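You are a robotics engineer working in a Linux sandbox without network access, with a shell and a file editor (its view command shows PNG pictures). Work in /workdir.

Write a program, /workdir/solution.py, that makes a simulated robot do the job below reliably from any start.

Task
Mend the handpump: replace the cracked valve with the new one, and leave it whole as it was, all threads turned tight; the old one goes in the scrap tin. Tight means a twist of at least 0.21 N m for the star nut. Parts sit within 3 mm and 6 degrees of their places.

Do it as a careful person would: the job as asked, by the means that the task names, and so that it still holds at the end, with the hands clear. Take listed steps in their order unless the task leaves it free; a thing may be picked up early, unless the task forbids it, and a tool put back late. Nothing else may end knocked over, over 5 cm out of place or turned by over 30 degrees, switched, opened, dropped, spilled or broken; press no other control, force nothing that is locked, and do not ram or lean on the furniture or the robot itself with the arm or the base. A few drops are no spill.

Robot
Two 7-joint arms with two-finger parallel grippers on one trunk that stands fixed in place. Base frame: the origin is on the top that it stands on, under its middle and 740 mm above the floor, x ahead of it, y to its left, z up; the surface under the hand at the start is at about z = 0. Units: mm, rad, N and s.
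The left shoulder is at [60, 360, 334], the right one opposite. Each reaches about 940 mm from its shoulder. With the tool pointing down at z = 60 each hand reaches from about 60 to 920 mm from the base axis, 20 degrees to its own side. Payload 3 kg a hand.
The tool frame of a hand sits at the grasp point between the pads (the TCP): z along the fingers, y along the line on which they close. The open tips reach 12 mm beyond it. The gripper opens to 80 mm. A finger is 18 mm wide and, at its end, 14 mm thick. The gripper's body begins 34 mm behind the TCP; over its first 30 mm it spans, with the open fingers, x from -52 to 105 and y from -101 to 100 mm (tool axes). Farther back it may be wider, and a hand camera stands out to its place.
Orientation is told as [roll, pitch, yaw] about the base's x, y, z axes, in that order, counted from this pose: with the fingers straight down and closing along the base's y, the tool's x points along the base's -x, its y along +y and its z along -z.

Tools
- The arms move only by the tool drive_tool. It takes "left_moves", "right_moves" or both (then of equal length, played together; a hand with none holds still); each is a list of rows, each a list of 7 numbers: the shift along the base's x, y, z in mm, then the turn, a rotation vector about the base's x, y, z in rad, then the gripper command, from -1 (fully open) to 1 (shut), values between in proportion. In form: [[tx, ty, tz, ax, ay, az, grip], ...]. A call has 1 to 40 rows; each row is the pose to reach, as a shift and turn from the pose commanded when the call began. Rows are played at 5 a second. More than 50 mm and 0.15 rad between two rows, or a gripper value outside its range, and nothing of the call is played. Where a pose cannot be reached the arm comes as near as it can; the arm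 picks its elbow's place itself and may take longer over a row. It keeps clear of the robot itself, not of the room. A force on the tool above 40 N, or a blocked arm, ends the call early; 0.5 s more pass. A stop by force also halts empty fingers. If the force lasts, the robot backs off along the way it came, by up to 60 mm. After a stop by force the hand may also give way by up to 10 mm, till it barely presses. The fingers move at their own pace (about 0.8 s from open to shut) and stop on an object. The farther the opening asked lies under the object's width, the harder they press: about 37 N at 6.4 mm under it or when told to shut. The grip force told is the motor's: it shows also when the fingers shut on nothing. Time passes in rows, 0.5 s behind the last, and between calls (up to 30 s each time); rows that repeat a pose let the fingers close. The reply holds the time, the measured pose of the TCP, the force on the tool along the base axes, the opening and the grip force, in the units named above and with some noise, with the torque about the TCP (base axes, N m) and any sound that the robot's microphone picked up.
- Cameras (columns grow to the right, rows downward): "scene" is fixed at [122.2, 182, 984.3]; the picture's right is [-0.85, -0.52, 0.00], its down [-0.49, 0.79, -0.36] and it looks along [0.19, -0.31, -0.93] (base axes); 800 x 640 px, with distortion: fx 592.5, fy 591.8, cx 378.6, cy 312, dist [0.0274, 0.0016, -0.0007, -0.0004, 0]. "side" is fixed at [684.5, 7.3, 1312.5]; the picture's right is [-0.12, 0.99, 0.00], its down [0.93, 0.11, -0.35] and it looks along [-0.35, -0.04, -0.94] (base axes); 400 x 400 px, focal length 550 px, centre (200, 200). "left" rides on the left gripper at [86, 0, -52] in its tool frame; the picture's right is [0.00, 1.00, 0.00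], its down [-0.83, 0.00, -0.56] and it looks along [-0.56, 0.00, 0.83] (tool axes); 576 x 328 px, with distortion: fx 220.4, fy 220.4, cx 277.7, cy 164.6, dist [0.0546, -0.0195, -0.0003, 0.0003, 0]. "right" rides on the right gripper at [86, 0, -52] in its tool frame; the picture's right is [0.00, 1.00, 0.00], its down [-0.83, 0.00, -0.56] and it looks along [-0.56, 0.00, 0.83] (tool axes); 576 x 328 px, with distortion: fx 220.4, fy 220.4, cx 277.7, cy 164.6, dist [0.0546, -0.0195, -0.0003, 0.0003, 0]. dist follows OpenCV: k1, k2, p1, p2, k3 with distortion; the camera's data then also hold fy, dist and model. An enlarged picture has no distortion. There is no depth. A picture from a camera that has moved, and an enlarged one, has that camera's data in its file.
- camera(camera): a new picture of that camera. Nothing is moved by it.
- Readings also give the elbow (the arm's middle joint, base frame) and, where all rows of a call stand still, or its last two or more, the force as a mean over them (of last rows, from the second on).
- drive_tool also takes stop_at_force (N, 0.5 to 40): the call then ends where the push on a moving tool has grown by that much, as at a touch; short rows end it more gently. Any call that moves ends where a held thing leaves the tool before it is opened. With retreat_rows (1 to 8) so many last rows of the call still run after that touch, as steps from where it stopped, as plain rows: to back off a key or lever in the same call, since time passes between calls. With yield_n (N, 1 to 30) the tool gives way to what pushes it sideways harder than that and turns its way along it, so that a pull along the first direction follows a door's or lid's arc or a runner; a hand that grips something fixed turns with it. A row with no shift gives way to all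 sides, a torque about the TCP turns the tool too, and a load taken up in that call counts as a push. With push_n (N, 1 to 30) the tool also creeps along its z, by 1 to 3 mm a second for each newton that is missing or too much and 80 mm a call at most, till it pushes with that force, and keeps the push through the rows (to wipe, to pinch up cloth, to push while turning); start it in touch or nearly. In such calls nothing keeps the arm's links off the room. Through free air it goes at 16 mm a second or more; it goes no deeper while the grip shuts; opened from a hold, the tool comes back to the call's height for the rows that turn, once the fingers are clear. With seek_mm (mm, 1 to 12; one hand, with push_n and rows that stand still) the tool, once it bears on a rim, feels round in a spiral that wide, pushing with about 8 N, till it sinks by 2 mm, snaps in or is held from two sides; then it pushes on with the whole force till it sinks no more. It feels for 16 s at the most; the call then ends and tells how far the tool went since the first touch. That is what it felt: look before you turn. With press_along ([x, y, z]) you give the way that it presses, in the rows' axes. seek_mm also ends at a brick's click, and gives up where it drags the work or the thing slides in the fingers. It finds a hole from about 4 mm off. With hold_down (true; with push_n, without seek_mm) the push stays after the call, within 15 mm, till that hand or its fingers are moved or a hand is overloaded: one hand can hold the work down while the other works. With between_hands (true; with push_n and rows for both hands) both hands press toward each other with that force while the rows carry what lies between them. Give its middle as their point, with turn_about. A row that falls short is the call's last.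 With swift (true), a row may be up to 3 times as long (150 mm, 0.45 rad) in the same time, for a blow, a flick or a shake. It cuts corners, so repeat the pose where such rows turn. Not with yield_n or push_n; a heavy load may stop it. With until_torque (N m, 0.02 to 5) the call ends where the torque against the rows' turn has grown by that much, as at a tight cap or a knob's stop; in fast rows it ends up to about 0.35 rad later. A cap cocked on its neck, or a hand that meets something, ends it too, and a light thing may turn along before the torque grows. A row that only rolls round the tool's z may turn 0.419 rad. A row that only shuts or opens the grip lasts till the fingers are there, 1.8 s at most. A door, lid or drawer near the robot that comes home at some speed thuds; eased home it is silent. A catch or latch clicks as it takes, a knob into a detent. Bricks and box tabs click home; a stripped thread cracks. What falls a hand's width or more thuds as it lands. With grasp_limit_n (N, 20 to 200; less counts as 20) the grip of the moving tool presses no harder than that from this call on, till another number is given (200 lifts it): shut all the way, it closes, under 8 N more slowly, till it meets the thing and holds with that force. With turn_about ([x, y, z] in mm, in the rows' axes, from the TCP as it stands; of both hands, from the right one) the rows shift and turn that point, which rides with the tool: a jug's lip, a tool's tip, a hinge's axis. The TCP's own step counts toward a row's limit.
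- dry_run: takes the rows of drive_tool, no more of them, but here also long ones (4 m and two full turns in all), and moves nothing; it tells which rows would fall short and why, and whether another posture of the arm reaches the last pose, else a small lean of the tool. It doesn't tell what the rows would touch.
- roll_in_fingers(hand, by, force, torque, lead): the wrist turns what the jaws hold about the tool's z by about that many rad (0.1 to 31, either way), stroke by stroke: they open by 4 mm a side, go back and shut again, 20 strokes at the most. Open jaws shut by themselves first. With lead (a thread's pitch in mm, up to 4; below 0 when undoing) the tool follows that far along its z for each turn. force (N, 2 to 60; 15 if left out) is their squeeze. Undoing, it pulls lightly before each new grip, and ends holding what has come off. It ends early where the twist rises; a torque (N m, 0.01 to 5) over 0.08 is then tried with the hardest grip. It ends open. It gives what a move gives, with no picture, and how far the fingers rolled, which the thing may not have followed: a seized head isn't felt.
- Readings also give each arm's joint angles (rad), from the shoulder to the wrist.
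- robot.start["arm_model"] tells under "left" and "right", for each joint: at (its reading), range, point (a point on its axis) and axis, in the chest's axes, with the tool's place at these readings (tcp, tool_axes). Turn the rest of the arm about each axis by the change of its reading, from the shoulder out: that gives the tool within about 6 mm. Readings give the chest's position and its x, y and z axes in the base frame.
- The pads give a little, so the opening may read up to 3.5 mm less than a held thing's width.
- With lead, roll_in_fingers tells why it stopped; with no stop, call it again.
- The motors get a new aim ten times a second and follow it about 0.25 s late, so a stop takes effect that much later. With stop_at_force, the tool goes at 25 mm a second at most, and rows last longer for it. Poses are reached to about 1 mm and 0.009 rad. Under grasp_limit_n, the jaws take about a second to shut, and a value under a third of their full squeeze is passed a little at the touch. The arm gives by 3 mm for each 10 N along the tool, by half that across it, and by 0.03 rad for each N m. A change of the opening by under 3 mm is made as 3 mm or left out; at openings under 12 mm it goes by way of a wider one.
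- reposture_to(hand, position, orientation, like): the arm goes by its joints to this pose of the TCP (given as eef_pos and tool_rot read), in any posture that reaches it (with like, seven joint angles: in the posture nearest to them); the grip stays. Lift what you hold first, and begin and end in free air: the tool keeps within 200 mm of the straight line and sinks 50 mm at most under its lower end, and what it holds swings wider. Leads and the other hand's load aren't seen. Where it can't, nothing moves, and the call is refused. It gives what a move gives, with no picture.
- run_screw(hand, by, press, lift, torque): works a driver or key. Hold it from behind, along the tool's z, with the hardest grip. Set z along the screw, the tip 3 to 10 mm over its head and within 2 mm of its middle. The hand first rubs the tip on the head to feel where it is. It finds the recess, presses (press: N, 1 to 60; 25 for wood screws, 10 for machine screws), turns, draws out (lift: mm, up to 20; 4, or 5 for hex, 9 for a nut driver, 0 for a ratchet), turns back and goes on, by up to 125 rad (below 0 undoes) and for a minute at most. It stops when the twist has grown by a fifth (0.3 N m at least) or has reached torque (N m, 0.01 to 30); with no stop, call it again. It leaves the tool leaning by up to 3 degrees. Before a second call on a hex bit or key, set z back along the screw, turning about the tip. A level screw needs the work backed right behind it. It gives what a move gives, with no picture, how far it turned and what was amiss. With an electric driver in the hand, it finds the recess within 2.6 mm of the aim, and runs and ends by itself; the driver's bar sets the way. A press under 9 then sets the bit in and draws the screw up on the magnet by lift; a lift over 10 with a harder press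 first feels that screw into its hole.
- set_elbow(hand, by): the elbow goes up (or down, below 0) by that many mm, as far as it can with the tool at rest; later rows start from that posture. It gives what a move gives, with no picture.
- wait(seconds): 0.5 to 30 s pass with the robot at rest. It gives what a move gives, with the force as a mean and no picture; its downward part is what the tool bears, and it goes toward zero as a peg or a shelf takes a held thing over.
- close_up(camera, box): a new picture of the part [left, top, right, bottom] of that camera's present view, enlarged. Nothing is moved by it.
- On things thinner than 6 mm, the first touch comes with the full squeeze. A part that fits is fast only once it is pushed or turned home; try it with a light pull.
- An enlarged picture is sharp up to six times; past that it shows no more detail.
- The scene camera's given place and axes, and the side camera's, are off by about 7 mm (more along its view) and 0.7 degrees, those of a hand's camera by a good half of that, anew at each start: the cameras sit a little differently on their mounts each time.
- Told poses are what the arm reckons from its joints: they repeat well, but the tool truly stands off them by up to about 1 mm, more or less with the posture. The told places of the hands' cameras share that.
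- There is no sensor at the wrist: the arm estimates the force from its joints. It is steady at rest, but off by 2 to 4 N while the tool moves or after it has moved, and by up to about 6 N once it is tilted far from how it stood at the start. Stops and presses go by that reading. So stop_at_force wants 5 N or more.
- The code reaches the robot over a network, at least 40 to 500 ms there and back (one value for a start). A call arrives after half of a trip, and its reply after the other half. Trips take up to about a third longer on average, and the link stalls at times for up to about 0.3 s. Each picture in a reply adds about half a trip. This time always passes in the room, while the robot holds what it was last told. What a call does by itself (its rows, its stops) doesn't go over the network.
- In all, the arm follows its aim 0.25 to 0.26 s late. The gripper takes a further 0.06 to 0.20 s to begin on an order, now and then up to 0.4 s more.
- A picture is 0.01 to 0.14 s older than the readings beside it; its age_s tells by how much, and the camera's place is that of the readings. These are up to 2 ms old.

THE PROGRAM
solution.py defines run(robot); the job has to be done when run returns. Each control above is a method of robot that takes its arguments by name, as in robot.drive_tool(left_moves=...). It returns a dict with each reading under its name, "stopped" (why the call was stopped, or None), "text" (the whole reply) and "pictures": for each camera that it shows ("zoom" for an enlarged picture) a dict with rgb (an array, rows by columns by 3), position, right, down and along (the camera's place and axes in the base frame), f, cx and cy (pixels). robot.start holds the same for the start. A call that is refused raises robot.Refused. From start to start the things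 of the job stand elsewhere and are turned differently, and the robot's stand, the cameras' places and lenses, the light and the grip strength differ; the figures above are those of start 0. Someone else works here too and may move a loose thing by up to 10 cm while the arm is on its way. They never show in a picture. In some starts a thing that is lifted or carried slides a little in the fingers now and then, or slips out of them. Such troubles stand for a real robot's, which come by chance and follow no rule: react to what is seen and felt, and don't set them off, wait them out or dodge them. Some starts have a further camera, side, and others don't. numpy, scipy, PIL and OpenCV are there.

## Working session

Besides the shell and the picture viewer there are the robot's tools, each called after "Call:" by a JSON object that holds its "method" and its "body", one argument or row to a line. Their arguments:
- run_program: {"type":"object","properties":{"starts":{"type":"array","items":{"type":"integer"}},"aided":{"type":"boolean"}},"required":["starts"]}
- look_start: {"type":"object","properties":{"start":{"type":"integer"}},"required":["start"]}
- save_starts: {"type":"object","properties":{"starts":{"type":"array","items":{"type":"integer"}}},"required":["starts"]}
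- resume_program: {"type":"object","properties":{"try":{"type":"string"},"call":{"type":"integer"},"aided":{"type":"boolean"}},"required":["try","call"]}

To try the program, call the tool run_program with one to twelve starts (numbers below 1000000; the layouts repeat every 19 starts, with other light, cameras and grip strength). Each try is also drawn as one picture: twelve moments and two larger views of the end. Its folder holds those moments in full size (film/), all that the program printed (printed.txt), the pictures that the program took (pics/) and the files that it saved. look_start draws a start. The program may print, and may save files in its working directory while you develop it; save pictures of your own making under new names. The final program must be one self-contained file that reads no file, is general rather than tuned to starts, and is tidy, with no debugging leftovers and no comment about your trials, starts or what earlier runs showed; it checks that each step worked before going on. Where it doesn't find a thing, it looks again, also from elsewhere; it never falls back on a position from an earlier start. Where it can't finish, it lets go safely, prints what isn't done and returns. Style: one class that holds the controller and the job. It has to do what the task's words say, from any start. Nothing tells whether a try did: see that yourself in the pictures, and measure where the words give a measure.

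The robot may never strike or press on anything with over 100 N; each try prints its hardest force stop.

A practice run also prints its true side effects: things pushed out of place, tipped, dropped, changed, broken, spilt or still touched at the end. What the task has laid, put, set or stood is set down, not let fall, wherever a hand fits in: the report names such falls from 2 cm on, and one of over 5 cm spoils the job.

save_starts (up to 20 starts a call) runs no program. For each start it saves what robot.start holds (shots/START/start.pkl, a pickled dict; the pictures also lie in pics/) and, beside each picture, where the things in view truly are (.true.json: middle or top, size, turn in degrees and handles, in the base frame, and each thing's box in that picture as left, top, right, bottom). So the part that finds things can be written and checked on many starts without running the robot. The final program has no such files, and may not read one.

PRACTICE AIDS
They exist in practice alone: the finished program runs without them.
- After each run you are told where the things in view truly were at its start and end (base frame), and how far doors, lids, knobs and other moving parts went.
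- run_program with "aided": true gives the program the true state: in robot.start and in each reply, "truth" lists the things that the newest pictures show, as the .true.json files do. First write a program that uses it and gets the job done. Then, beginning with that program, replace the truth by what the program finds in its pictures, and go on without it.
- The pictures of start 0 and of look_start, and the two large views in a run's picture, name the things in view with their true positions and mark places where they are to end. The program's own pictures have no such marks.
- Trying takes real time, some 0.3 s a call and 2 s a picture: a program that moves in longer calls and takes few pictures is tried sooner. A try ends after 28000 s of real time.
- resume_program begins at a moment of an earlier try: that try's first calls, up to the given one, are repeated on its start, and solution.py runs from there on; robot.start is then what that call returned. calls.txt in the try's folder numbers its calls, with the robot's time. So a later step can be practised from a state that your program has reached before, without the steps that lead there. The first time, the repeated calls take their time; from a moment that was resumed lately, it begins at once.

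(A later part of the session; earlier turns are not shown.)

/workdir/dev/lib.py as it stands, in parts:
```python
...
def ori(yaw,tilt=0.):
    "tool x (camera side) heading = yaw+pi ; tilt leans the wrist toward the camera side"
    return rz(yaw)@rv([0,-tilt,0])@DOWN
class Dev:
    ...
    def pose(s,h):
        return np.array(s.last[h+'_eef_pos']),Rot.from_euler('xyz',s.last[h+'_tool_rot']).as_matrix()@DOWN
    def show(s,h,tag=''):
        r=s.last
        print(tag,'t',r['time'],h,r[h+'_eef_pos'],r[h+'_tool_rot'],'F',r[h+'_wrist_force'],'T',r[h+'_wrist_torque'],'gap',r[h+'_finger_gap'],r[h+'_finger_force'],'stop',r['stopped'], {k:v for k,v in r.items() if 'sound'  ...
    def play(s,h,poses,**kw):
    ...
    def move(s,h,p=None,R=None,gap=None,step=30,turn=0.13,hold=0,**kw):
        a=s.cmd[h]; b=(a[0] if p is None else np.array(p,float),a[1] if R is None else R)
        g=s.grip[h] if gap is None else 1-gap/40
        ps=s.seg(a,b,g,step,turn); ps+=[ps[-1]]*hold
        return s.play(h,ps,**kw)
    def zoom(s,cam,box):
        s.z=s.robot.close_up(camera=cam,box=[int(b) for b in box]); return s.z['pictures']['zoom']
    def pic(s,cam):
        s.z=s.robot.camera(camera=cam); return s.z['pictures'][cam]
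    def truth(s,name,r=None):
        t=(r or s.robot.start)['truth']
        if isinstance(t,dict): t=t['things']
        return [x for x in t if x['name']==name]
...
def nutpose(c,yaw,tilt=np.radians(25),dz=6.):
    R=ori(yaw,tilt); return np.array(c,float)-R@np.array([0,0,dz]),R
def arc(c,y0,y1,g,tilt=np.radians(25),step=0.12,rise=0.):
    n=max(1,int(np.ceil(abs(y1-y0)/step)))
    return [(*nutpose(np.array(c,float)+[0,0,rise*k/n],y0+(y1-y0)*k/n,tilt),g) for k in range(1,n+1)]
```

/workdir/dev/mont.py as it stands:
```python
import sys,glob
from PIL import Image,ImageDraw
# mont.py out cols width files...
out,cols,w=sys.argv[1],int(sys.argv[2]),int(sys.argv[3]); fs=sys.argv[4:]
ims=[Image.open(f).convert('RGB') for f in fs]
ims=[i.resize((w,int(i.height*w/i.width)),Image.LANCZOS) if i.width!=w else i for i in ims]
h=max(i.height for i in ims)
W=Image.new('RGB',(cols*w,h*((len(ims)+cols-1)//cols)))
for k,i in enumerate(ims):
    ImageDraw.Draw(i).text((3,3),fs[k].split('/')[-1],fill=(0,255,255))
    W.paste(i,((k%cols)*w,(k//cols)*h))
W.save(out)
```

```bash
cd /workdir; ls runs; cat runs/006*/printed.txt | cut -c1-170
```

```text
002_start5
003_start5
004_start5
005_start5
006_start5
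down t 301.3 left [327.3, 74.7, 87.3] [0.002, -0.44, -1.309] F [-2.0, 2.2, 3.5] T [0.05, 0.02, 0.05] gap 30.1 33.6 stop None {}
turned t 304.2 left [330.2, 74.3, 87.2] [0.002, -0.44, -2.355] F [0.8, 2.2, 3.9] T [-0.1, -0.05, 0.02] gap 30.1 32.7 stop None {}
pull t 305.7 left [330.2, 74.3, 87.2] [0.002, -0.44, -2.355] F [2.5, 0.0, -8.0] T [-0.14, -0.08, 0.01] gap 30.1 33.0 stop None {}
turned t 311.6 left [330.1, 74.1, 87.1] [-0.002, -0.433, -2.358] F [-1.2, 1.6, 3.2] T [0.12, 0.22, -0.07] gap 30.1 32.7 stop None {}
pull t 313.1 left [330.1, 74.1, 87.1] [0.0, -0.433, -2.358] F [2.8, -0.4, -9.3] T [0.03, 0.16, -0.09] gap 30.1 33.2 stop None {}
turned t 318.9 left [329.7, 73.8, 87.1] [0.003, -0.436, -2.356] F [-2.2, -1.6, 3.3] T [-0.05, 0.01, -0.01] gap 30.3 32.8 stop None {}
pull t 320.5 left [329.7, 73.8, 87.1] [0.002, -0.435, -2.354] F [1.6, -0.2, -9.2] T [-0.06, -0.05, 0.0] gap 30.1 33.0 stop None {}
turned t 326.6 left [329.6, 73.6, 86.6] [0.003, -0.436, -2.361] F [-2.5, -2.0, 3.2] T [-0.07, -0.17, 0.03] gap 30.3 32.8 stop None {}
pull t 328.2 left [329.6, 73.6, 86.7] [0.002, -0.434, -2.361] F [1.0, -1.3, -9.1] T [-0.1, -0.23, -0.01] gap 30.3 32.9 stop None {}
[([328.0, 72.0, 79.0], 98.0, 0), ([328.0, -72.0, 72.0], -90.0, 0)]
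k7 t 337.0 left [330.1, 74.0, 86.8] [-0.005, -0.436, -2.363] F [-1.9, -0.4, 4.0] T [0.03, -0.05, 0.07] gap 30.1 33.5 stop None {}
[([328.0, 72.0, 78.0], -83.0, 0), ([328.0, -72.0, 72.0], -90.0, 0)]
k10 t 346.6 left [329.7, 73.6, 86.1] [-0.005, -0.438, -2.356] F [0.9, 0.3, 0.2] T [0.17, 0.22, 0.01] gap 30.0 33.1 stop None {}
k13 t 355.2 left [330.0, 74.2, 85.3] [-0.005, -0.435, -2.358] F [-1.3, 0.6, 0.5] T [0.23, -0.02, 0.0] gap 29.8 33.0 stop None {}
[([328.0, 72.0, 77.0], -87.0, 0), ([328.0, -72.0, 72.0], -90.0, 0)]
k16 t 364.6 left [329.7, 73.9, 85.0] [-0.003, -0.435, -2.356] F [-0.3, 1.2, 0.1] T [-0.02, -0.11, -0.06] gap 29.8 32.9 stop None {}
k19 t 373.2 left [330.2, 74.3, 84.0] [-0.005, -0.435, -2.351] F [2.6, 1.5, 0.9] T [0.1, 0.05, -0.17] gap 29.8 32.8 stop None {}
[([328.0, 72.0, 76.0], -87.0, 0), ([328.0, -72.0, 72.0], -90.0, 0)]
k22 t 382.4 left [330.0, 74.3, 83.5] [0.002, -0.431, -2.356] F [3.4, 0.3, -0.1] T [0.01, 0.08, 0.04] gap 29.8 33.1 stop None {}
k25 t 390.9 left [329.5, 73.6, 82.3] [0.004, -0.436, -2.363] F [-0.6, 1.1, -0.1] T [-0.13, 0.04, 0.05] gap 29.8 32.7 stop None {}
[([328.0, 72.0, 74.0], -89.0, 0), ([328.0, -72.0, 72.0], -90.0, 0)]
k28 t 400.2 left [330.5, 74.5, 82.2] [0.002, -0.436, -2.358] F [2.2, 1.8, -0.7] T [-0.06, -0.04, 0.05] gap 29.7 33.5 stop None {}
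k31 t 408.9 left [330.0, 73.8, 81.7] [0.002, -0.431, -2.36] F [-0.1, 0.7, -0.2] T [-0.01, -0.3, -0.03] gap 29.8 32.8 stop None {}
[([328.0, 72.0, 73.0], -91.0, 0), ([328.0, -72.0, 72.0], -90.0, 0)]
k34 t 418.2 left [330.1, 73.9, 80.7] [0.0, -0.437, -2.362] F [0.0, 1.4, 1.8] T [-0.01, 0.0, 0.0] gap 30.0 32.6 stop None {}
[([328.0, 72.0, 72.0], 86.0, 0), ([328.0, -72.0, 72.0], -90.0, 0)]
```

```bash
cd /workdir; tail -1 runs/006_start5/calls.txt; cat > dev/e5.py <<'E'
def run(robot):
    d=Dev(robot); pi=np.pi; rad=np.radians; h='left'
    c=np.array([328,72,75.2]); y0=-pi/2-rad(45); y1=-pi/2+rad(15)
    d.cmd[h]=nutpose(c,y0); op=0.05
    box=[200,205,360,295]
    def tr(): 
        d.zoom(h,box); print([ (t['centre'],t['yaw'],t['tilt']) for t in d.truth('star nut',d.z)])
    def tz(): return round(float(d.pose(h)[1][:,2]@d.last[h+'_wrist_torque']),3)
    for k in range(6):
        d.play(h,[(*nutpose(c,y0),op)]+arc(c,y0,y1,op,step=0.36)+[(*nutpose(c,y1),op),(*nutpose(c,y1),1)],swift=True); d.show(h,'grip tz %.2f'%tz())
        n=3 if k<1 else 8
        for j in range(n):
            a,b=y1+(y0-y1)*j/n,y1+(y0-y1)*(j+1)/n
            ok=d.play(h,arc(c,a,b,1,step=0.14))
            lag=d.last[h+'_tool_rot'][2]-b
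            d.show(h,'k%d j%d tz %.2f lag %.3f'%(k,j,tz(),lag))
            extra=[l for l in d.last['text'].split('\n') if not l.startswith(('left','right','chest','time'))]
            if extra: print(extra)
            if not ok: return
        tr()
E
cat dev/lib.py dev/e5.py > solution.py
```

```text
127 418.6 s close_up
```

Call:
{"method": "resume_program", "body": {
  "try": "006_start5",
  "call": 127,
  "aided": true
}}

```text
start 5: the program ran to its end; ended at 490 s after 55 calls; force stops 0; side effects: pump nut0 is still touched; picture: runs/007_start5/film.png
truly, at the start (base frame, mm): new valve middle [284.0, 216.0, 11.0], turned -25.0 degrees; pump barrel middle [308.0, 0.0, 122.0], turned -90.0 degrees; star nut middle [328.0, 72.0, 72.0], turned -90.0 degrees; star nut middle [328.0, -72.0, 72.0], turned -90.0 degrees; pump scrap top [379.0, -169.0, 4.0], turned -66.0 degrees; leaflet middle [578.0, -112.0, 133.0], turned -93.0 degrees; scrap tin middle [379.0, -169.0, 15.0], turned -66.0 degrees; clay pot middle [628.0, -560.0, 43.0], turned -90.0 degrees
truly, at the end (base frame, mm): new valve middle [284.0, 216.0, 11.0], turned -25.0 degrees; pump barrel middle [308.0, 0.0, 122.0], turned -90.0 degrees; star nut middle [328.0, 72.0, 72.0], turned -59.0 degrees; star nut middle [328.0, -72.0, 72.0], turned -90.0 degrees; pump scrap top [379.0, -169.0, 4.0], turned -66.0 degrees; scrap tin middle [379.0, -169.0, 15.0], turned -66.0 degrees; leaflet middle [578.0, -112.0, 133.0], turned -93.0 degrees; clay pot middle [628.0, -560.0, 43.0], turned -90.0 degrees
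0 lag 0.006 t 469.9 left [328.1, 75.1, 81.0] [0.0, -0.434, -1.565] F [-1.6, 1.1, 1.7] T [-0.03, 0.02, 0.21] gap 30.4 33.2 stop None {}
k4 j2 tz -0.09 lag 0.006 t 471.0 left [328.5, 75.3, 81.0] [0.002, -0.433, -1.696] F [5.3, -0.9, 1.1] T [-0.05, 0.17, 0.02] gap 30.0 32.7 stop None {}
k4 j3 tz -0.44 lag 0.013 t 472.2 left [328.5, 74.1, 81.0] [0.0, -0.431, -1.82] F [3.2, -3.4, 0.2] T [0.04, 0.15, 0.41] gap 29.8 32.5 stop None {}
k4 j4 tz -0.29 lag 0.019 t 473.3 left [329.2, 75.4, 81.2] [-0.002, -0.431, -1.944] F [3.6, 1.0, -0.4] T [-0.36, -0.18, 0.46] gap 30.3 33.1 stop None {}
k4 j5 tz -0.34 lag 0.006 t 474.4 left [329.5, 74.5, 81.0] [0.0, -0.436, -2.088] F [2.3, 0.4, -0.8] T [-0.02, -0.05, 0.4] gap 30.4 32.6 stop None {}
k4 j6 tz -0.32 lag 0.008 t 475.4 left [330.3, 75.1, 81.2] [0.0, -0.431, -2.217] F [3.5, 0.7, -0.1] T [-0.04, -0.1, 0.4] gap 30.1 32.9 stop None {}
k4 j7 tz -0.49 lag 0.017 t 476.6 left [330.1, 74.1, 81.0] [-0.005, -0.436, -2.339] F [0.9, -1.4, 0.3] T [-0.29, -0.26, 0.72] gap 29.8 33.0 stop None {}
[([328.0, 72.0, 72.0], -58.0, 0), ([328.0, -72.0, 72.0], -90.0, 0)]
grip tz 0.05 t 479.8 left [327.2, 75.7, 81.0] [0.0, -0.44, -1.307] F [1.0, -1.0, -0.5] T [0.07, -0.63, 0.24] gap 29.8 32.8 stop None {}
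k5 j0 tz -0.50 lag 0.019 t 480.9 left [327.7, 74.9, 80.8] [-0.005, -0.438, -1.421] F [-2.4, 0.6, 0.5] T [0.14, -0.21, 0.66] gap 30.3 32.2 stop None {}
k5 j1 tz -0.26 lag 0.007 t 482.0 left [328.0, 74.6, 80.7] [-0.002, -0.438, -1.564] F [0.8, 1.8, 0.1] T [-0.01, -0.2, 0.38] gap 30.4 32.7 stop None {}
k5 j2 tz -0.19 lag 0.009 t 483.1 left [328.4, 76.0, 80.8] [0.0, -0.437, -1.693] F [4.7, 0.6, 0.4] T [0.04, -0.03, 0.22] gap 30.1 33.4 stop None {}
k5 j3 tz -0.54 lag 0.016 t 484.3 left [328.8, 74.7, 80.6] [0.0, -0.433, -1.817] F [2.2, -0.1, -0.2] T [-0.1, -0.07, 0.64] gap 29.8 33.5 stop None {}
k5 j4 tz -0.48 lag 0.017 t 485.5 left [329.2, 75.4, 80.8] [-0.002, -0.432, -1.946] F [4.1, -0.6, 0.1] T [0.23, 0.34, 0.34] gap 30.1 32.9 stop None {}
k5 j5 tz -0.37 lag 0.008 t 486.8 left [329.4, 74.6, 80.9] [0.002, -0.434, -2.086] F [4.8, -1.6, 0.2] T [0.02, 0.08, 0.37] gap 30.4 33.2 stop None {}
k5 j6 tz -0.15 lag 0.007 t 488.0 left [330.1, 74.8, 81.1] [0.002, -0.433, -2.218] F [4.3, -1.0, -1.1] T [-0.12, -0.03, 0.21] gap 30.1 32.9 stop None {}
k5 j7 tz -0.37 lag 0.016 t 489.1 left [329.6, 73.7, 81.0] [-0.002, -0.436, -2.34] F [3.2, -1.9, 0.4] T [0.08, -0.02, 0.39] gap 29.8 33.1 stop None {}
[([328.0, 72.0, 72.0], -59.0, 0), ([328.0, -72.0, 72.0], -90.0, 0)]
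```

```bash
cd /workdir; ls runs; cat runs/007*/printed.txt | sed 's/left \[.*\] \[.*\] F/F/' | cut -c1-170
```

```text
002_start5
003_start5
004_start5
005_start5
006_start5
007_start5
grip tz 0.07 t 421.4 F [1.1, 2.6, 1.1] T [0.05, -0.17, 0.0] gap 30.0 32.9 stop None {}
k0 j0 tz -0.01 lag -0.002 t 422.9 F [2.2, 3.0, 0.6] T [0.02, -0.01, 0.02] gap 30.0 33.3 stop None {}
k0 j1 tz -0.14 lag 0.001 t 424.4 F [4.1, 2.6, -0.2] T [0.06, 0.07, 0.11] gap 30.0 33.0 stop None {}
k0 j2 tz 0.12 lag 0.003 t 426.0 F [3.4, 3.0, -1.1] T [-0.24, 0.03, -0.07] gap 30.0 32.8 stop None {}
[([328.0, 72.0, 72.0], 25.0, 0), ([328.0, -72.0, 72.0], -90.0, 0)]
grip tz -0.03 t 429.1 F [-0.7, 2.2, 3.3] T [0.18, 0.06, 0.03] gap 30.0 32.7 stop None {}
k1 j0 tz -0.03 lag 0.007 t 430.2 F [-1.3, 5.6, 1.8] T [-0.21, -0.22, 0.12] gap 30.0 33.5 stop None {}
k1 j1 tz -0.10 lag -0.000 t 431.5 F [-1.0, 4.4, -0.4] T [0.1, 0.12, 0.06] gap 30.0 33.6 stop None {}
k1 j2 tz -0.11 lag 0.006 t 432.6 F [2.2, 1.5, 0.0] T [0.08, 0.08, 0.08] gap 30.0 32.9 stop None {}
k1 j3 tz -0.14 lag 0.004 t 433.8 F [3.2, 1.7, 0.4] T [0.21, 0.12, 0.08] gap 30.0 33.1 stop None {}
k1 j4 tz 0.07 lag 0.003 t 434.8 F [2.6, 4.0, -0.2] T [0.03, 0.17, -0.16] gap 30.0 33.0 stop None {}
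k1 j5 tz 0.05 lag 0.005 t 435.9 F [1.8, 4.1, 0.5] T [0.12, -0.08, -0.05] gap 29.8 33.3 stop None {}
k1 j6 tz -0.24 lag 0.007 t 437.1 F [1.7, 1.7, 0.2] T [0.21, 0.13, 0.16] gap 29.8 33.2 stop None {}
k1 j7 tz -0.31 lag 0.010 t 438.4 F [0.3, 2.0, 0.0] T [-0.1, -0.07, 0.4] gap 29.8 32.8 stop None {}
[([328.0, 72.0, 72.0], -32.0, 0), ([328.0, -72.0, 72.0], -90.0, 0)]
grip tz -0.26 t 441.8 F [3.7, 0.0, 0.1] T [0.23, 0.2, 0.22] gap 29.8 33.2 stop None {}
k2 j0 tz -0.36 lag 0.018 t 442.9 F [-0.8, 0.3, 0.7] T [0.21, -0.26, 0.53] gap 29.8 33.3 stop None {}
k2 j1 tz -0.55 lag 0.014 t 444.1 F [-4.2, 0.8, 0.9] T [-0.07, -0.24, 0.71] gap 29.8 33.2 stop None {}
k2 j2 tz -0.56 lag 0.023 t 445.2 F [2.5, 1.1, 0.4] T [0.11, 0.24, 0.5] gap 29.8 32.9 stop None {}
k2 j3 tz -0.70 lag 0.023 t 446.3 F [4.3, 1.9, 0.4] T [0.1, 0.17, 0.68] gap 30.0 32.5 stop None {}
k2 j4 tz -0.22 lag 0.012 t 447.5 F [-0.3, 1.8, 0.8] T [0.01, -0.08, 0.28] gap 30.4 33.1 stop None {}
k2 j5 tz -0.21 lag 0.008 t 448.6 F [-0.5, -2.8, 0.0] T [-0.07, -0.06, 0.27] gap 30.4 33.1 stop None {}
k2 j6 tz -0.00 lag 0.002 t 449.7 F [3.8, -0.2, -0.1] T [-0.04, 0.23, -0.07] gap 29.8 32.7 stop None {}
k2 j7 tz -0.59 lag 0.021 t 450.8 F [0.9, -2.6, -0.1] T [0.13, -0.02, 0.61] gap 29.8 32.8 stop None {}
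[([328.0, 72.0, 72.0], -55.0, 0), ([328.0, -72.0, 72.0], -90.0, 0)]
grip tz -0.21 t 454.4 F [1.8, -1.6, 1.1] T [0.01, 0.27, 0.11] gap 30.0 32.7 stop None {}
k3 j0 tz -0.37 lag 0.015 t 455.5 F [0.1, -0.9, 0.3] T [0.0, 0.29, 0.27] gap 30.4 33.0 stop None {}
k3 j1 tz -0.34 lag 0.010 t 456.6 F [-1.3, -0.5, 0.5] T [0.04, 0.08, 0.34] gap 30.4 32.8 stop None {}
k3 j2 tz -0.20 lag 0.007 t 457.8 F [2.8, 1.1, -0.7] T [-0.15, -0.02, 0.24] gap 29.8 32.5 stop None {}
k3 j3 tz -0.53 lag 0.020 t 458.9 F [3.2, 2.0, 0.2] T [0.18, 0.01, 0.56] gap 29.8 32.6 stop None {}
k3 j4 tz -0.32 lag 0.015 t 460.0 F [2.9, 0.9, 0.7] T [0.03, -0.15, 0.41] gap 30.4 33.0 stop None {}
k3 j5 tz -0.23 lag 0.010 t 461.2 F [2.6, 0.5, -0.7] T [-0.08, -0.17, 0.34] gap 30.4 32.5 stop None {}
k3 j6 tz -0.11 lag 0.005 t 462.3 F [3.1, -0.8, -0.8] T [-0.09, 0.05, 0.13] gap 30.0 33.1 stop None {}
k3 j7 tz -0.34 lag 0.023 t 463.4 F [5.0, 1.5, 0.3] T [-0.23, -0.29, 0.55] gap 29.8 32.5 stop None {}
[([328.0, 72.0, 72.0], -56.0, 0), ([328.0, -72.0, 72.0], -90.0, 0)]
grip tz -0.41 t 467.4 F [1.7, 1.0, 0.2] T [0.27, 0.31, 0.35] gap 29.8 33.1 stop None {}
k4 j0 tz -0.46 lag 0.012 t 468.6 F [3.3, -0.9, 0.2] T [0.11, 0.0, 0.51] gap 30.4 33.1 stop None {}
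k4 j1 tz -0.20 lag 0.006 t 469.9 F [-1.6, 1.1, 1.7] T [-0.03, 0.02, 0.21] gap 30.4 33.2 stop None {}
k4 j2 tz -0.09 lag 0.006 t 471.0 F [5.3, -0.9, 1.1] T [-0.05, 0.17, 0.02] gap 30.0 32.7 stop None {}
k4 j3 tz -0.44 lag 0.013 t 472.2 F [3.2, -3.4, 0.2] T [0.04, 0.15, 0.41] gap 29.8 32.5 stop None {}
k4 j4 tz -0.29 lag 0.019 t 473.3 F [3.6, 1.0, -0.4] T [-0.36, -0.18, 0.46] gap 30.3 33.1 stop None {}
k4 j5 tz -0.34 lag 0.006 t 474.4 F [2.3, 0.4, -0.8] T [-0.02, -0.05, 0.4] gap 30.4 32.6 stop None {}
k4 j6 tz -0.32 lag 0.008 t 475.4 F [3.5, 0.7, -0.1] T [-0.04, -0.1, 0.4] gap 30.1 32.9 stop None {}
k4 j7 tz -0.49 lag 0.017 t 476.6 F [0.9, -1.4, 0.3] T [-0.29, -0.26, 0.72] gap 29.8 33.0 stop None {}
[([328.0, 72.0, 72.0], -58.0, 0), ([328.0, -72.0, 72.0], -90.0, 0)]
grip tz 0.05 t 479.8 F [1.0, -1.0, -0.5] T [0.07, -0.63, 0.24] gap 29.8 32.8 stop None {}
k5 j0 tz -0.50 lag 0.019 t 480.9 F [-2.4, 0.6, 0.5] T [0.14, -0.21, 0.66] gap 30.3 32.2 stop None {}
k5 j1 tz -0.26 lag 0.007 t 482.0 F [0.8, 1.8, 0.1] T [-0.01, -0.2, 0.38] gap 30.4 32.7 stop None {}
k5 j2 tz -0.19 lag 0.009 t 483.1 F [4.7, 0.6, 0.4] T [0.04, -0.03, 0.22] gap 30.1 33.4 stop None {}
k5 j3 tz -0.54 lag 0.016 t 484.3 F [2.2, -0.1, -0.2] T [-0.1, -0.07, 0.64] gap 29.8 33.5 stop None {}
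k5 j4 tz -0.48 lag 0.017 t 485.5 F [4.1, -0.6, 0.1] T [0.23, 0.34, 0.34] gap 30.1 32.9 stop None {}
k5 j5 tz -0.37 lag 0.008 t 486.8 F [4.8, -1.6, 0.2] T [0.02, 0.08, 0.37] gap 30.4 33.2 stop None {}
k5 j6 tz -0.15 lag 0.007 t 488.0 F [4.3, -1.0, -1.1] T [-0.12, -0.03, 0.21] gap 30.1 32.9 stop None {}
k5 j7 tz -0.37 lag 0.016 t 489.1 F [3.2, -1.9, 0.4] T [0.08, -0.02, 0.39] gap 29.8 33.1 stop None {}
[([328.0, 72.0, 72.0], -59.0, 0), ([328.0, -72.0, 72.0], -90.0, 0)]
```

```bash
cd /workdir; cat >> dev/lib.py <<'E'
def dry(d,h,poses):
    p0,R0=d.cmd[h]
    rows=[[*map(float,p-p0),*map(float,Rot.from_matrix(R@R0.T).as_rotvec()),-1.0] for p,R in poses]
    return d.robot.dry_run(**{h+'_moves':rows})
E
cat > dev/e6.py <<'E'
def run(robot):
    d=Dev(robot); pi=np.pi; rad=np.radians
    for h,s in(('left',1),('right',-1)):
        d.move(h,[d.cmd[h][0][0],d.cmd[h][0][1],380])
        d.move(h,[380,s*300,330],ori(-s*pi/2)); d.show(h); print(d.last[h+'_joint angles'])
    d.pic('left'); d.pic('right'); d.pic('scene')
    first=True
    for h,s,cs in(('left',1,[(278,122),(328,172),(278,172)]),('right',-1,[(278,-72),(278,-122)])):
        for c in cs:
            c=np.array([*c,76.])
            ps=[nutpose(c+[0,0,100],-s*(pi/2+rad(45)))]+[nutpose(c,-s*(pi/2+rad(a))) for a in(45,30,15,0,-15)]
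            r=dry(d,h,ps)
            if first: print(r); first=False
            print(h,c,r['text'])
    for h in('left','right'):
      for yaw in (-180,-135,-90,-45,0,45,90,135):
        for tilt in (-25,0,25):
            R=ori(rad(yaw),rad(tilt)); Rm=ori((rad(yaw)+(-pi/2 if h=='left' else pi/2))/2,0)
            r=dry(d,h,[(np.array([250,150,250.]),Rm),(np.array([43,207,120.]),R),(np.array([43,207,20.]),R)])
            print(h,yaw,tilt,r['text'][:400])
E
cat dev/lib.py dev/e6.py > solution.py
```

```text
(no output)
```

Call:
{"method": "run_program", "body": {
  "starts": [2],
  "aided": true
}}

```text
start 2: the program ran to its end; ended at 14 s after 60 calls; force stops 0; side effects: none; picture: runs/008_start2/film.png
truly, at the start (base frame, mm): new valve middle [43.0, 207.0, 11.0], turned -123.0 degrees; pump barrel middle [259.0, 50.0, 122.0], turned -90.0 degrees; star nut middle [278.0, 122.0, 72.0], turned -90.0 degrees; star nut middle [278.0, -22.0, 72.0], turned -90.0 degrees; pump scrap top [250.0, -150.0, 4.0], turned 158.0 degrees; leaflet middle [527.0, 95.0, 133.0], turned -100.0 degrees; scrap tin middle [250.0, -150.0, 15.0], turned 158.0 degrees; clay pot middle [578.0, -510.0, 43.0], turned -90.0 degrees
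truly, at the end (base frame, mm): new valve middle [43.0, 207.0, 11.0], turned -123.0 degrees; pump barrel middle [259.0, 50.0, 122.0], turned -90.0 degrees; star nut middle [278.0, 122.0, 72.0], turned -90.0 degrees; star nut middle [278.0, -22.0, 72.0], turned -90.0 degrees; pump scrap top [250.0, -150.0, 4.0], turned 158.0 degrees; leaflet middle [527.0, 95.0, 133.0], turned -100.0 degrees; scrap tin middle [250.0, -150.0, 15.0], turned 158.0 degrees; clay pot middle [578.0, -510.0, 43.0], turned -90.0 degrees
ther arm; short by 115.0 mm and 0.576 rad; no clear posture reaches the last pose from here)
right 0 -25 right hand would fall short: row 2, 3 (row 2: the arm would meet the other arm; short by 51.0 mm and 0.192 rad; no clear posture reaches the last pose from here)
right 0 0 right hand would fall short: row 2, 3 (row 2: the arm would meet the other arm; short by 56.0 mm and 0.192 rad; no clear posture reaches the last pose from here)
right 0 25 right hand would fall short: row 2, 3 (row 2: the arm would meet the other arm; short by 80.0 mm and 0.297 rad; no clear posture reaches the last pose from here)
right 45 -25 right hand would fall short: row 2, 3 (row 2: the arm would meet the other arm; short by 50.0 mm and 0.122 rad; no clear posture reaches the last pose from here)
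right 45 0 right hand would fall short: row 2, 3 (row 2: the arm would meet the other arm; short by 48.0 mm and 0.087 rad; no clear posture reaches the last pose from here; it does with the tool turned by [0.367, 0.367, 0.0] rad about the base axes)
right 45 25 right hand would fall short: row 3 (row 3: the arm would meet the robot's body; short by 62.0 mm and 0.0 rad; no clear posture reaches the last pose from here; it does with the tool turned by [0.175, 0.175, 0.105] rad about the base axes)
right 90 -25 right hand would fall short: row 2, 3 (row 2: the arm would meet the other arm; short by 94.0 mm and 0.157 rad; no clear posture reaches the last pose from here; it does with the tool turned by [0.524, 0.0, 0.0] rad about the base axes)
right 90 0 right hand would fall short: row 2, 3 (row 2: the arm would meet the other arm; short by 48.0 mm and 0.0 rad; no clear posture reaches the last pose from here; it does with the tool turned by [0.192, 0.192, 0.0] rad about the base axes)
right 90 25 every row is in reach
right 135 -25 right hand would fall short: row 2, 3 (row 2: the arm would meet the other arm; short by 112.0 mm and 0.262 rad; no clear posture reaches the last pose from here)
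right 135 0 right hand would fall short: row 2, 3 (row 2: the arm would meet the other arm; short by 48.0 mm and 0.087 rad; no clear posture reaches the last pose from here; it does with the tool turned by [0.524, 0.0, 0.0] rad about the base axes)
right 135 25 right hand would fall short: row 3 (row 3: the arm would meet the robot's body; short by 95.0 mm and 0.0 rad; no clear posture reaches the last pose from here; it does with the tool turned by [0.175, -0.175, -0.105] rad about the base axes)
```

```bash
cd /workdir; cat runs/008*/printed.txt | cut -c1-520 | head -40; python3 dev/mont.py pics/a.png 3 576 $(ls runs/008_start2/pics/*.png | grep -v 000_)
```

```text
 t 4.0 left [380.2, 300.2, 329.4] [0.002, 0.0, -1.572] F [0.5, -0.7, -1.0] T [0.12, 0.21, -0.02] gap 79.9 0.1 stop None {}
[0.428, -0.733, -0.225, 2.726, -0.166, 1.138, -1.243]
 t 8.4 right [380.0, -300.0, 329.9] [0.002, 0.002, 1.576] F [-1.9, 0.0, -0.2] T [0.18, -0.06, 0.06] gap 79.9 0.1 stop None {}
[0.454, -0.735, -0.248, 2.723, -0.182, 1.147, -1.23]
{'stopped': None, 'text': 'every row is in reach', 'every row is in reach': '', 'truth': [{'name': 'new valve', 'centre': [43.0, 207.0, 11.0], 'size': [64.0, 64.0, 21.0], 'yaw': -123.0, 'tilt': 0, 'foot_top_z': [0.0, 21.0]}, {'name': 'pump barrel', 'centre': [259.0, 50.0, 122.0], 'size': [178.0, 131.0, 135.0], 'yaw': -90.0, 'tilt': 0, 'foot_top_z': [54.0, 189.0]}, {'name': 'star nut', 'centre': [278.0, 122.0, 72.0], 'size': [31.0, 31.0, 16.0], 'yaw': -90.0, 'tilt': 0, 'foot_top_z': [64.0, 80.0]}, {'name': 'star nut
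left [278. 122.  76.] every row is in reach
left [328. 172.  76.] every row is in reach
left [278. 172.  76.] every row is in reach
right [278. -72.  76.] every row is in reach
right [ 278. -122.   76.] every row is in reach
left -180 -25 left hand would fall short: row 2, 3 (row 2: the arm would meet the robot's body; short by 200.0 mm and 0.716 rad; no clear posture reaches the last pose from here)
left -180 0 left hand would fall short: row 2, 3 (row 2: the arm would meet the robot's body; short by 193.0 mm and 0.611 rad; no clear posture reaches the last pose from here)
left -180 25 left hand would fall short: row 2, 3 (row 2: joint 2, 4 at its end (1 is at the shoulder); short by 167.0 mm and 0.593 rad; no clear posture reaches the last pose from here)
left -135 -25 left hand would fall short: row 2, 3 (row 2: joint 2, 4 at its end (1 is at the shoulder); short by 175.0 mm and 0.401 rad; no clear posture reaches the last pose from here; it does with the tool turned by [0.244, -0.017, 0.07] rad about the base axes)
left -135 0 left hand would fall short: row 2, 3 (row 2: joint 2, 4 at its end (1 is at the shoulder); short by 185.0 mm and 0.297 rad; no clear posture reaches the last pose from here; it does with the tool turned by [0.367, 0.367, 0.0] rad about the base axes)
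left -135 25 left hand would fall short: row 2, 3 (row 2: joint 2, 4 at its end (1 is at the shoulder); short by 190.0 mm and 0.436 rad; no clear posture reaches the last pose from here)
left -90 -25 left hand would fall short: row 2, 3 (row 2: joint 2, 4 at its end (1 is at the shoulder); short by 133.0 mm and 0.227 rad; no clear posture reaches the last pose from here; it does with the tool turned by [0.262, 0.0, 0.0] rad about the base axes)
left -90 0 left hand would fall short: row 2, 3 (row 2: joint 2, 4 at its end (1 is at the shoulder); short by 185.0 mm and 0.0 rad; no clear posture reaches the last pose from here)
left -90 25 left hand would fall short: row 2, 3 (row 2: joint 2, 4 at its end (1 is at the shoulder); short by 202.0 mm and 0.349 rad; no clear posture reaches the last pose from here)
left -45 -25 left hand would fall short: row 2, 3 (row 2: joint 2, 4 at its end (1 is at the shoulder); short by 112.0 mm and 0.262 rad; no clear posture reaches the last pose from here; it does with the tool turned by [0.192, 0.192, 0.0] rad about the base axes)
left -45 0 left hand would fall short: row 2, 3 (row 2: joint 2, 4 at its end (1 is at the shoulder); short by 185.0 mm and 0.297 rad; no clear posture reaches the last pose from here; it does with the tool turned by [0.524, 0.0, 0.0] rad about the base axes)
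left -45 25 left hand would fall short: row 2, 3 (row 2: joint 2, 4 at its end (1 is at the shoulder); short by 206.0 mm and 0.471 rad; no clear posture reaches the last pose from here)
left 0 -25 left hand would fall short: row 2, 3 (row 2: joint 2, 4 at its end (1 is at the shoulder); short by 141.0 mm and 0.506 rad; no clear posture reaches the last pose from here)
left 0 0 left hand would fall short: row 2, 3 (row 2: joint 2, 4 at its end (1 is at the shoulder); short by 185.0 mm and 0.576 rad; no clear posture reaches the last pose from here)
left 0 25 left hand would fall short: row 2, 3 (row 2: joint 2, 4 at its end (1 is at the shoulder); short by 205.0 mm and 0.733 rad; no clear posture reaches the last pose from here)
left 45 -25 left hand would fall short: row 2, 3 (row 2: joint 2, 4 at its end (1 is at the shoulder); short by 169.0 mm and 0.838 rad; no clear posture reaches the last pose from here)
left 45 0 left hand would fall short: row 2, 3 (row 2: joint 2, 4 at its end (1 is at the shoulder); short by 185.0 mm and 0.855 rad; no clear posture reaches the last pose from here; it does with the tool turned by [0.367, 0.367, 0.0] rad about the base axes)
left 45 25 left hand would fall short: row 2, 3 (row 2: joint 2, 4 at its end (1 is at the shoulder); short by 196.0 mm and 0.977 rad; no clear posture reaches the last pose from here; it does with the tool turned by [0.175, 0.175, 0.105] rad about the base axes)
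left 90 -25 left hand would fall short: row 2, 3 (row 2: joint 2, 4 at its end (1 is at the shoulder); short by 192.0 mm and 1.239 rad; no clear posture reaches the last pose from here; it does with the tool turned by [0.524, 0.0, 0.0] rad about the base axes)
left 90 0 left hand would fall short: row 2, 3 (row 2: joint 2, 4 at its end (1 is at the shoulder); short by 184.0 mm and 1.134 rad; no clear posture reaches the last pose from here; it does with the tool turned by [0.192, 0.192, 0.0] rad about the base axes)
left 90 25 left hand would fall short: row 2, 3 (row 2: joint 2, 4 at its end (1 is at the shoulder); short by 153.0 mm and 0.995 rad; no clear posture reaches the last pose from here; it does with the tool turned by [-0.192, -0.175, -0.07] rad about the base axes)
left 135 -25 left hand would fall short: row 2, 3 (row 2: joint 2, 4 at its end (1 is at the shoulder); short by 180.0 mm and 3.054 rad; no clear posture reaches the last pose from here)
left 135 0 left hand would fall short: row 2, 3 (row 2: joint 2, 4 at its end (1 is at the shoulder); short by 184.0 mm and 3.142 rad; no clear posture reaches the last pose from here; it does with the tool turned by [0.524, 0.0, 0.0] rad about the base axes)
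left 135 25 left hand would fall short: row 2, 3 (row 2: joint 2, 4 at its end (1 is at the shoulder); short by 187.0 mm and 3.176 rad; no clear posture reaches the last pose from here; it does with the tool turned by [0.175, -0.175, -0.105] rad about the base axes)
right -180 -25 right hand would fall short: row 2, 3 (row 2: the arm would meet the other arm; short by 116.0 mm and 1.815 rad; no clear posture reaches the last pose from here)
right -180 0 right hand would fall short: row 2, 3 (row 2: the arm would meet the other arm; short by 46.0 mm and 0.716 rad; no clear posture reaches the last pose from here)
right -180 25 right hand would fall short: row 2, 3 (row 2: the arm would meet the robot's body; short by 28.0 mm and 0.436 rad; no clear posture reaches the last pose from here)
right -135 -25 right hand would fall short: row 2, 3 (row 2: the arm would meet the other arm; short by 110.0 mm and 1.885 rad; no clear posture reaches the last pose from here; it does with the tool turned by [0.244, -0.017, 0.07] rad about the base axes)
right -135 0 right hand would fall short: row 2, 3 (row 2: the arm would meet the other arm; short by 53.0 mm and 0.908 rad; no clear posture reaches the last pose from here; it does with the tool turned by [0.367, 0.367, 0.0] rad about the base axes)
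right -135 25 right hand would fall short: row 2, 3 (row 2: the arm would meet the other arm; short by 52.0 mm and 0.89 rad; no clear posture reaches the last pose from here)
```

View /workdir/pics/a.png

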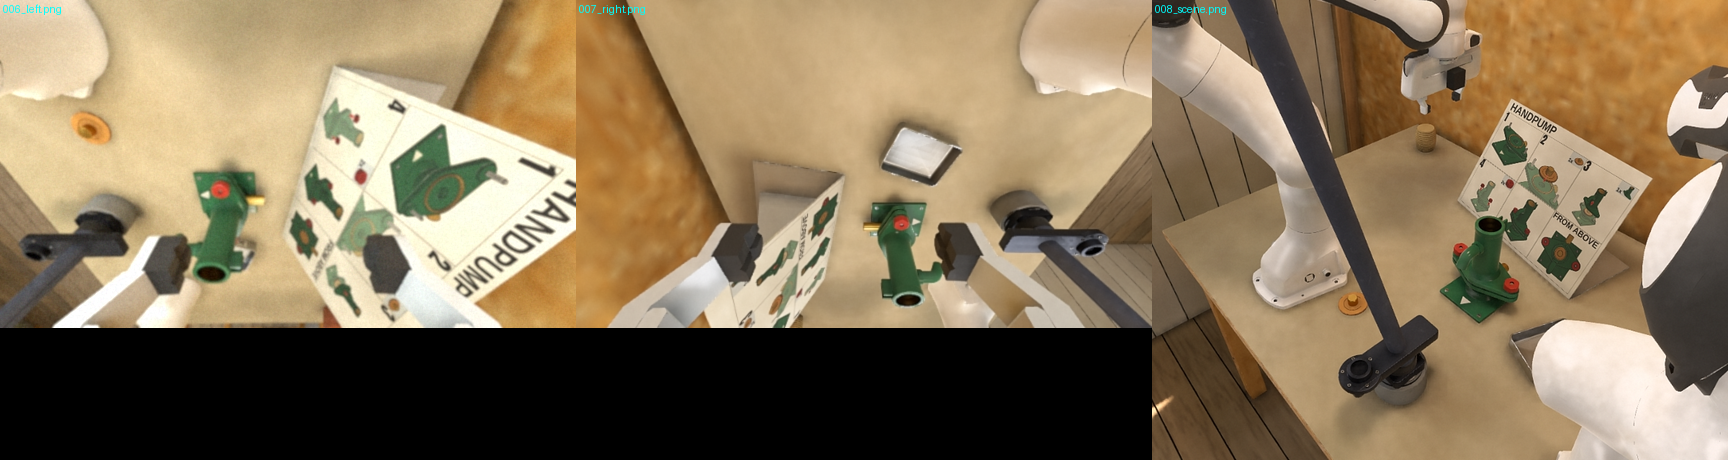

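```bash
cd /workdir; python3 - <<'E'
import pickle,json,numpy as np
for s in (0,2):
    d=pickle.load(open(f'shots/{s}/start.pkl','rb'))
    print(d['arm_model']['left']['range']==d['arm_model']['right']['range'])
E
python3 dev/mont.py pics/b.png 5 360 $(for i in 0 1 2 4 7 8 10 12 14 17; do echo shots/$i/pics/000_side.png; done)
```

```text
True
True
```

View /workdir/pics/b.png

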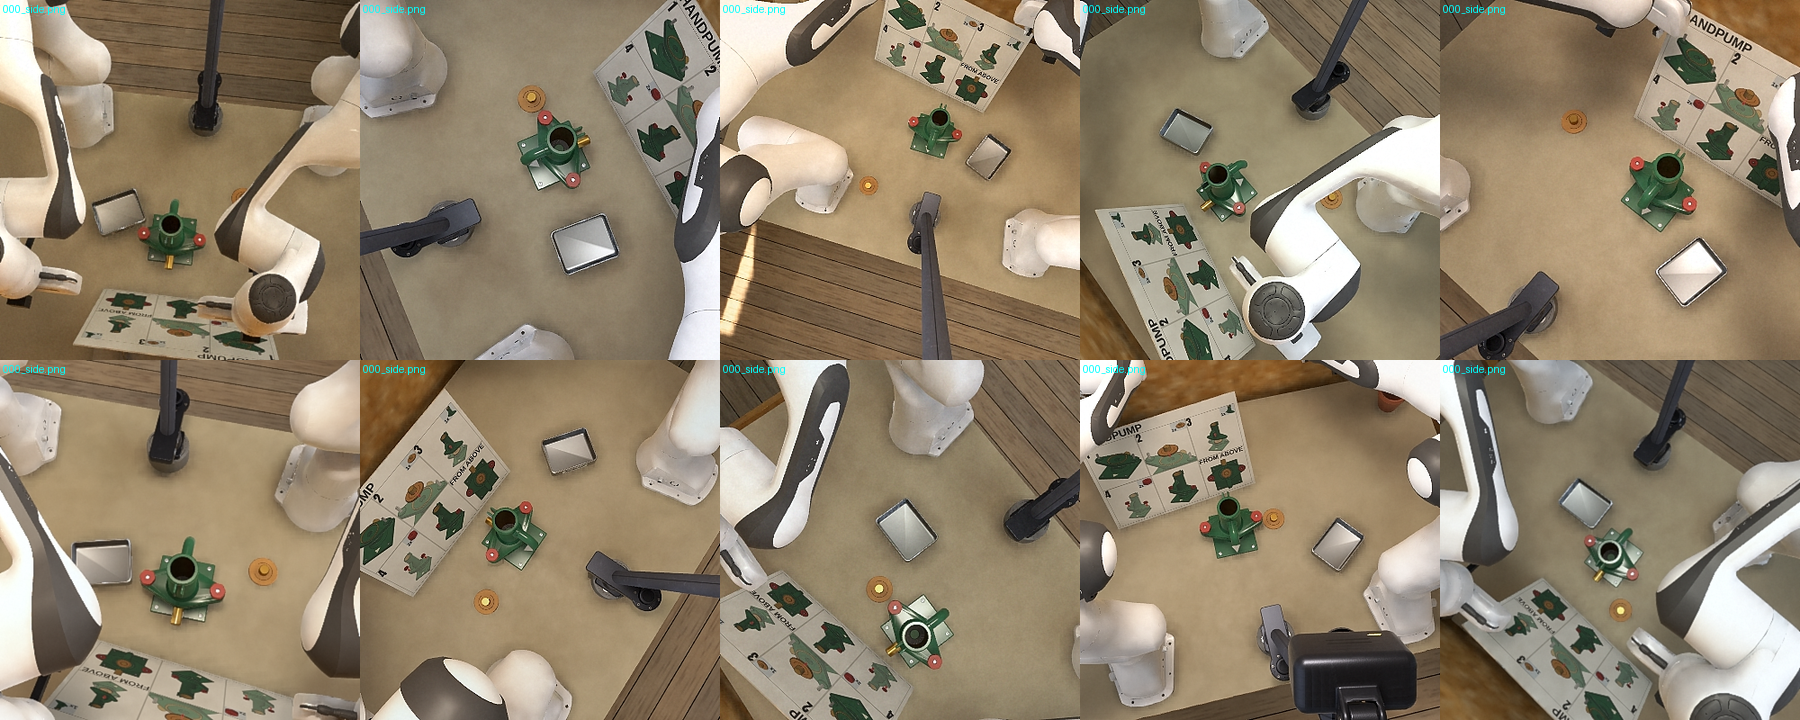

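Call:
{"method": "save_starts", "body": {
  "starts": [19,20,21,22,23,24,25,26,27,28,29,30,31,32,33,34,35,36,37,38]
}}

```text
shots/19: start.pkl, pics/000_scene.true.json, pics/000_right.true.json, pics/000_left.true.json, pics/000_side.true.json
shots/20: start.pkl, pics/000_scene.true.json, pics/000_right.true.json, pics/000_left.true.json, pics/000_side.true.json
shots/21: start.pkl, pics/000_scene.true.json, pics/000_right.true.json, pics/000_left.true.json, pics/000_side.true.json
shots/22: start.pkl, pics/000_scene.true.json, pics/000_right.true.json, pics/000_left.true.json, pics/000_side.true.json
shots/23: start.pkl, pics/000_scene.true.json, pics/000_right.true.json, pics/000_left.true.json, pics/000_side.true.json
shots/24: start.pkl, pics/000_scene.true.json, pics/000_right.true.json, pics/000_left.true.json, pics/000_side.true.json
shots/25: start.pkl, pics/000_scene.true.json, pics/000_right.true.json, pics/000_left.true.json, pics/000_side.true.json
shots/26: start.pkl, pics/000_scene.true.json, pics/000_right.true.json, pics/000_left.true.json, pics/000_side.true.json
shots/27: start.pkl, pics/000_scene.true.json, pics/000_right.true.json, pics/000_left.true.json, pics/000_side.true.json
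shots/28: start.pkl, pics/000_scene.true.json, pics/000_right.true.json, pics/000_left.true.json, pics/000_side.true.json
shots/29: start.pkl, pics/000_scene.true.json, pics/000_right.true.json, pics/000_left.true.json, pics/000_side.true.json
shots/30: start.pkl, pics/000_scene.true.json, pics/000_right.true.json, pics/000_left.true.json, pics/000_side.true.json
shots/31: start.pkl, pics/000_scene.true.json, pics/000_right.true.json, pics/000_left.true.json, pics/000_side.true.json
shots/32: start.pkl, pics/000_scene.true.json, pics/000_right.true.json, pics/000_left.true.json, pics/000_side.true.json
shots/33: start.pkl, pics/000_scene.true.json, pics/000_right.true.json, pics/000_left.true.json, pics/000_side.true.json
shots/34: start.pkl, pics/000_scene.true.json, pics/000_right.true.json, pics/000_left.true.json, pics/000_side.true.json
shots/35: start.pkl, pics/000_scene.true.json, pics/000_right.true.json, pics/000_left.true.json, pics/000_side.true.json
shots/36: start.pkl, pics/000_scene.true.json, pics/000_right.true.json, pics/000_left.true.json, pics/000_side.true.json
shots/37: start.pkl, pics/000_scene.true.json, pics/000_right.true.json, pics/000_left.true.json, pics/000_side.true.json
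shots/38: start.pkl, pics/000_scene.true.json, pics/000_right.true.json, pics/000_left.true.json, pics/000_side.true.json
```

Call:
{"method": "save_starts", "body": {
  "starts": [1039,1040,1041,1042,1043,1044,1045,1046,1047,1048,1049,1050,1051,1052,1053,1054,1055,1056,1057,1058]
}}

```text
shots/1039: start.pkl, pics/000_scene.true.json, pics/000_right.true.json, pics/000_left.true.json, pics/000_side.true.json
shots/1040: start.pkl, pics/000_scene.true.json, pics/000_right.true.json, pics/000_left.true.json, pics/000_side.true.json
shots/1041: start.pkl, pics/000_scene.true.json, pics/000_right.true.json, pics/000_left.true.json, pics/000_side.true.json
shots/1042: start.pkl, pics/000_scene.true.json, pics/000_right.true.json, pics/000_left.true.json, pics/000_side.true.json
shots/1043: start.pkl, pics/000_scene.true.json, pics/000_right.true.json, pics/000_left.true.json, pics/000_side.true.json
shots/1044: start.pkl, pics/000_scene.true.json, pics/000_right.true.json, pics/000_left.true.json, pics/000_side.true.json
shots/1045: start.pkl, pics/000_scene.true.json, pics/000_right.true.json, pics/000_left.true.json, pics/000_side.true.json
shots/1046: start.pkl, pics/000_scene.true.json, pics/000_right.true.json, pics/000_left.true.json, pics/000_side.true.json
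shots/1047: start.pkl, pics/000_scene.true.json, pics/000_right.true.json, pics/000_left.true.json, pics/000_side.true.json
shots/1048: start.pkl, pics/000_scene.true.json, pics/000_right.true.json, pics/000_left.true.json, pics/000_side.true.json
shots/1049: start.pkl, pics/000_scene.true.json, pics/000_right.true.json, pics/000_left.true.json, pics/000_side.true.json
shots/1050: start.pkl, pics/000_scene.true.json, pics/000_right.true.json, pics/000_left.true.json, pics/000_side.true.json
shots/1051: start.pkl, pics/000_scene.true.json, pics/000_right.true.json, pics/000_left.true.json, pics/000_side.true.json
shots/1052: start.pkl, pics/000_scene.true.json, pics/000_right.true.json, pics/000_left.true.json, pics/000_side.true.json
shots/1053: start.pkl, pics/000_scene.true.json, pics/000_right.true.json, pics/000_left.true.json, pics/000_side.true.json
shots/1054: start.pkl, pics/000_scene.true.json, pics/000_right.true.json, pics/000_left.true.json, pics/000_side.true.json
shots/1055: start.pkl, pics/000_scene.true.json, pics/000_right.true.json, pics/000_left.true.json, pics/000_side.true.json
shots/1056: start.pkl, pics/000_scene.true.json, pics/000_right.true.json, pics/000_left.true.json, pics/000_side.true.json
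shots/1057: start.pkl, pics/000_scene.true.json, pics/000_right.true.json, pics/000_left.true.json, pics/000_side.true.json
shots/1058: start.pkl, pics/000_scene.true.json, pics/000_right.true.json, pics/000_left.true.json, pics/000_side.true.json
```

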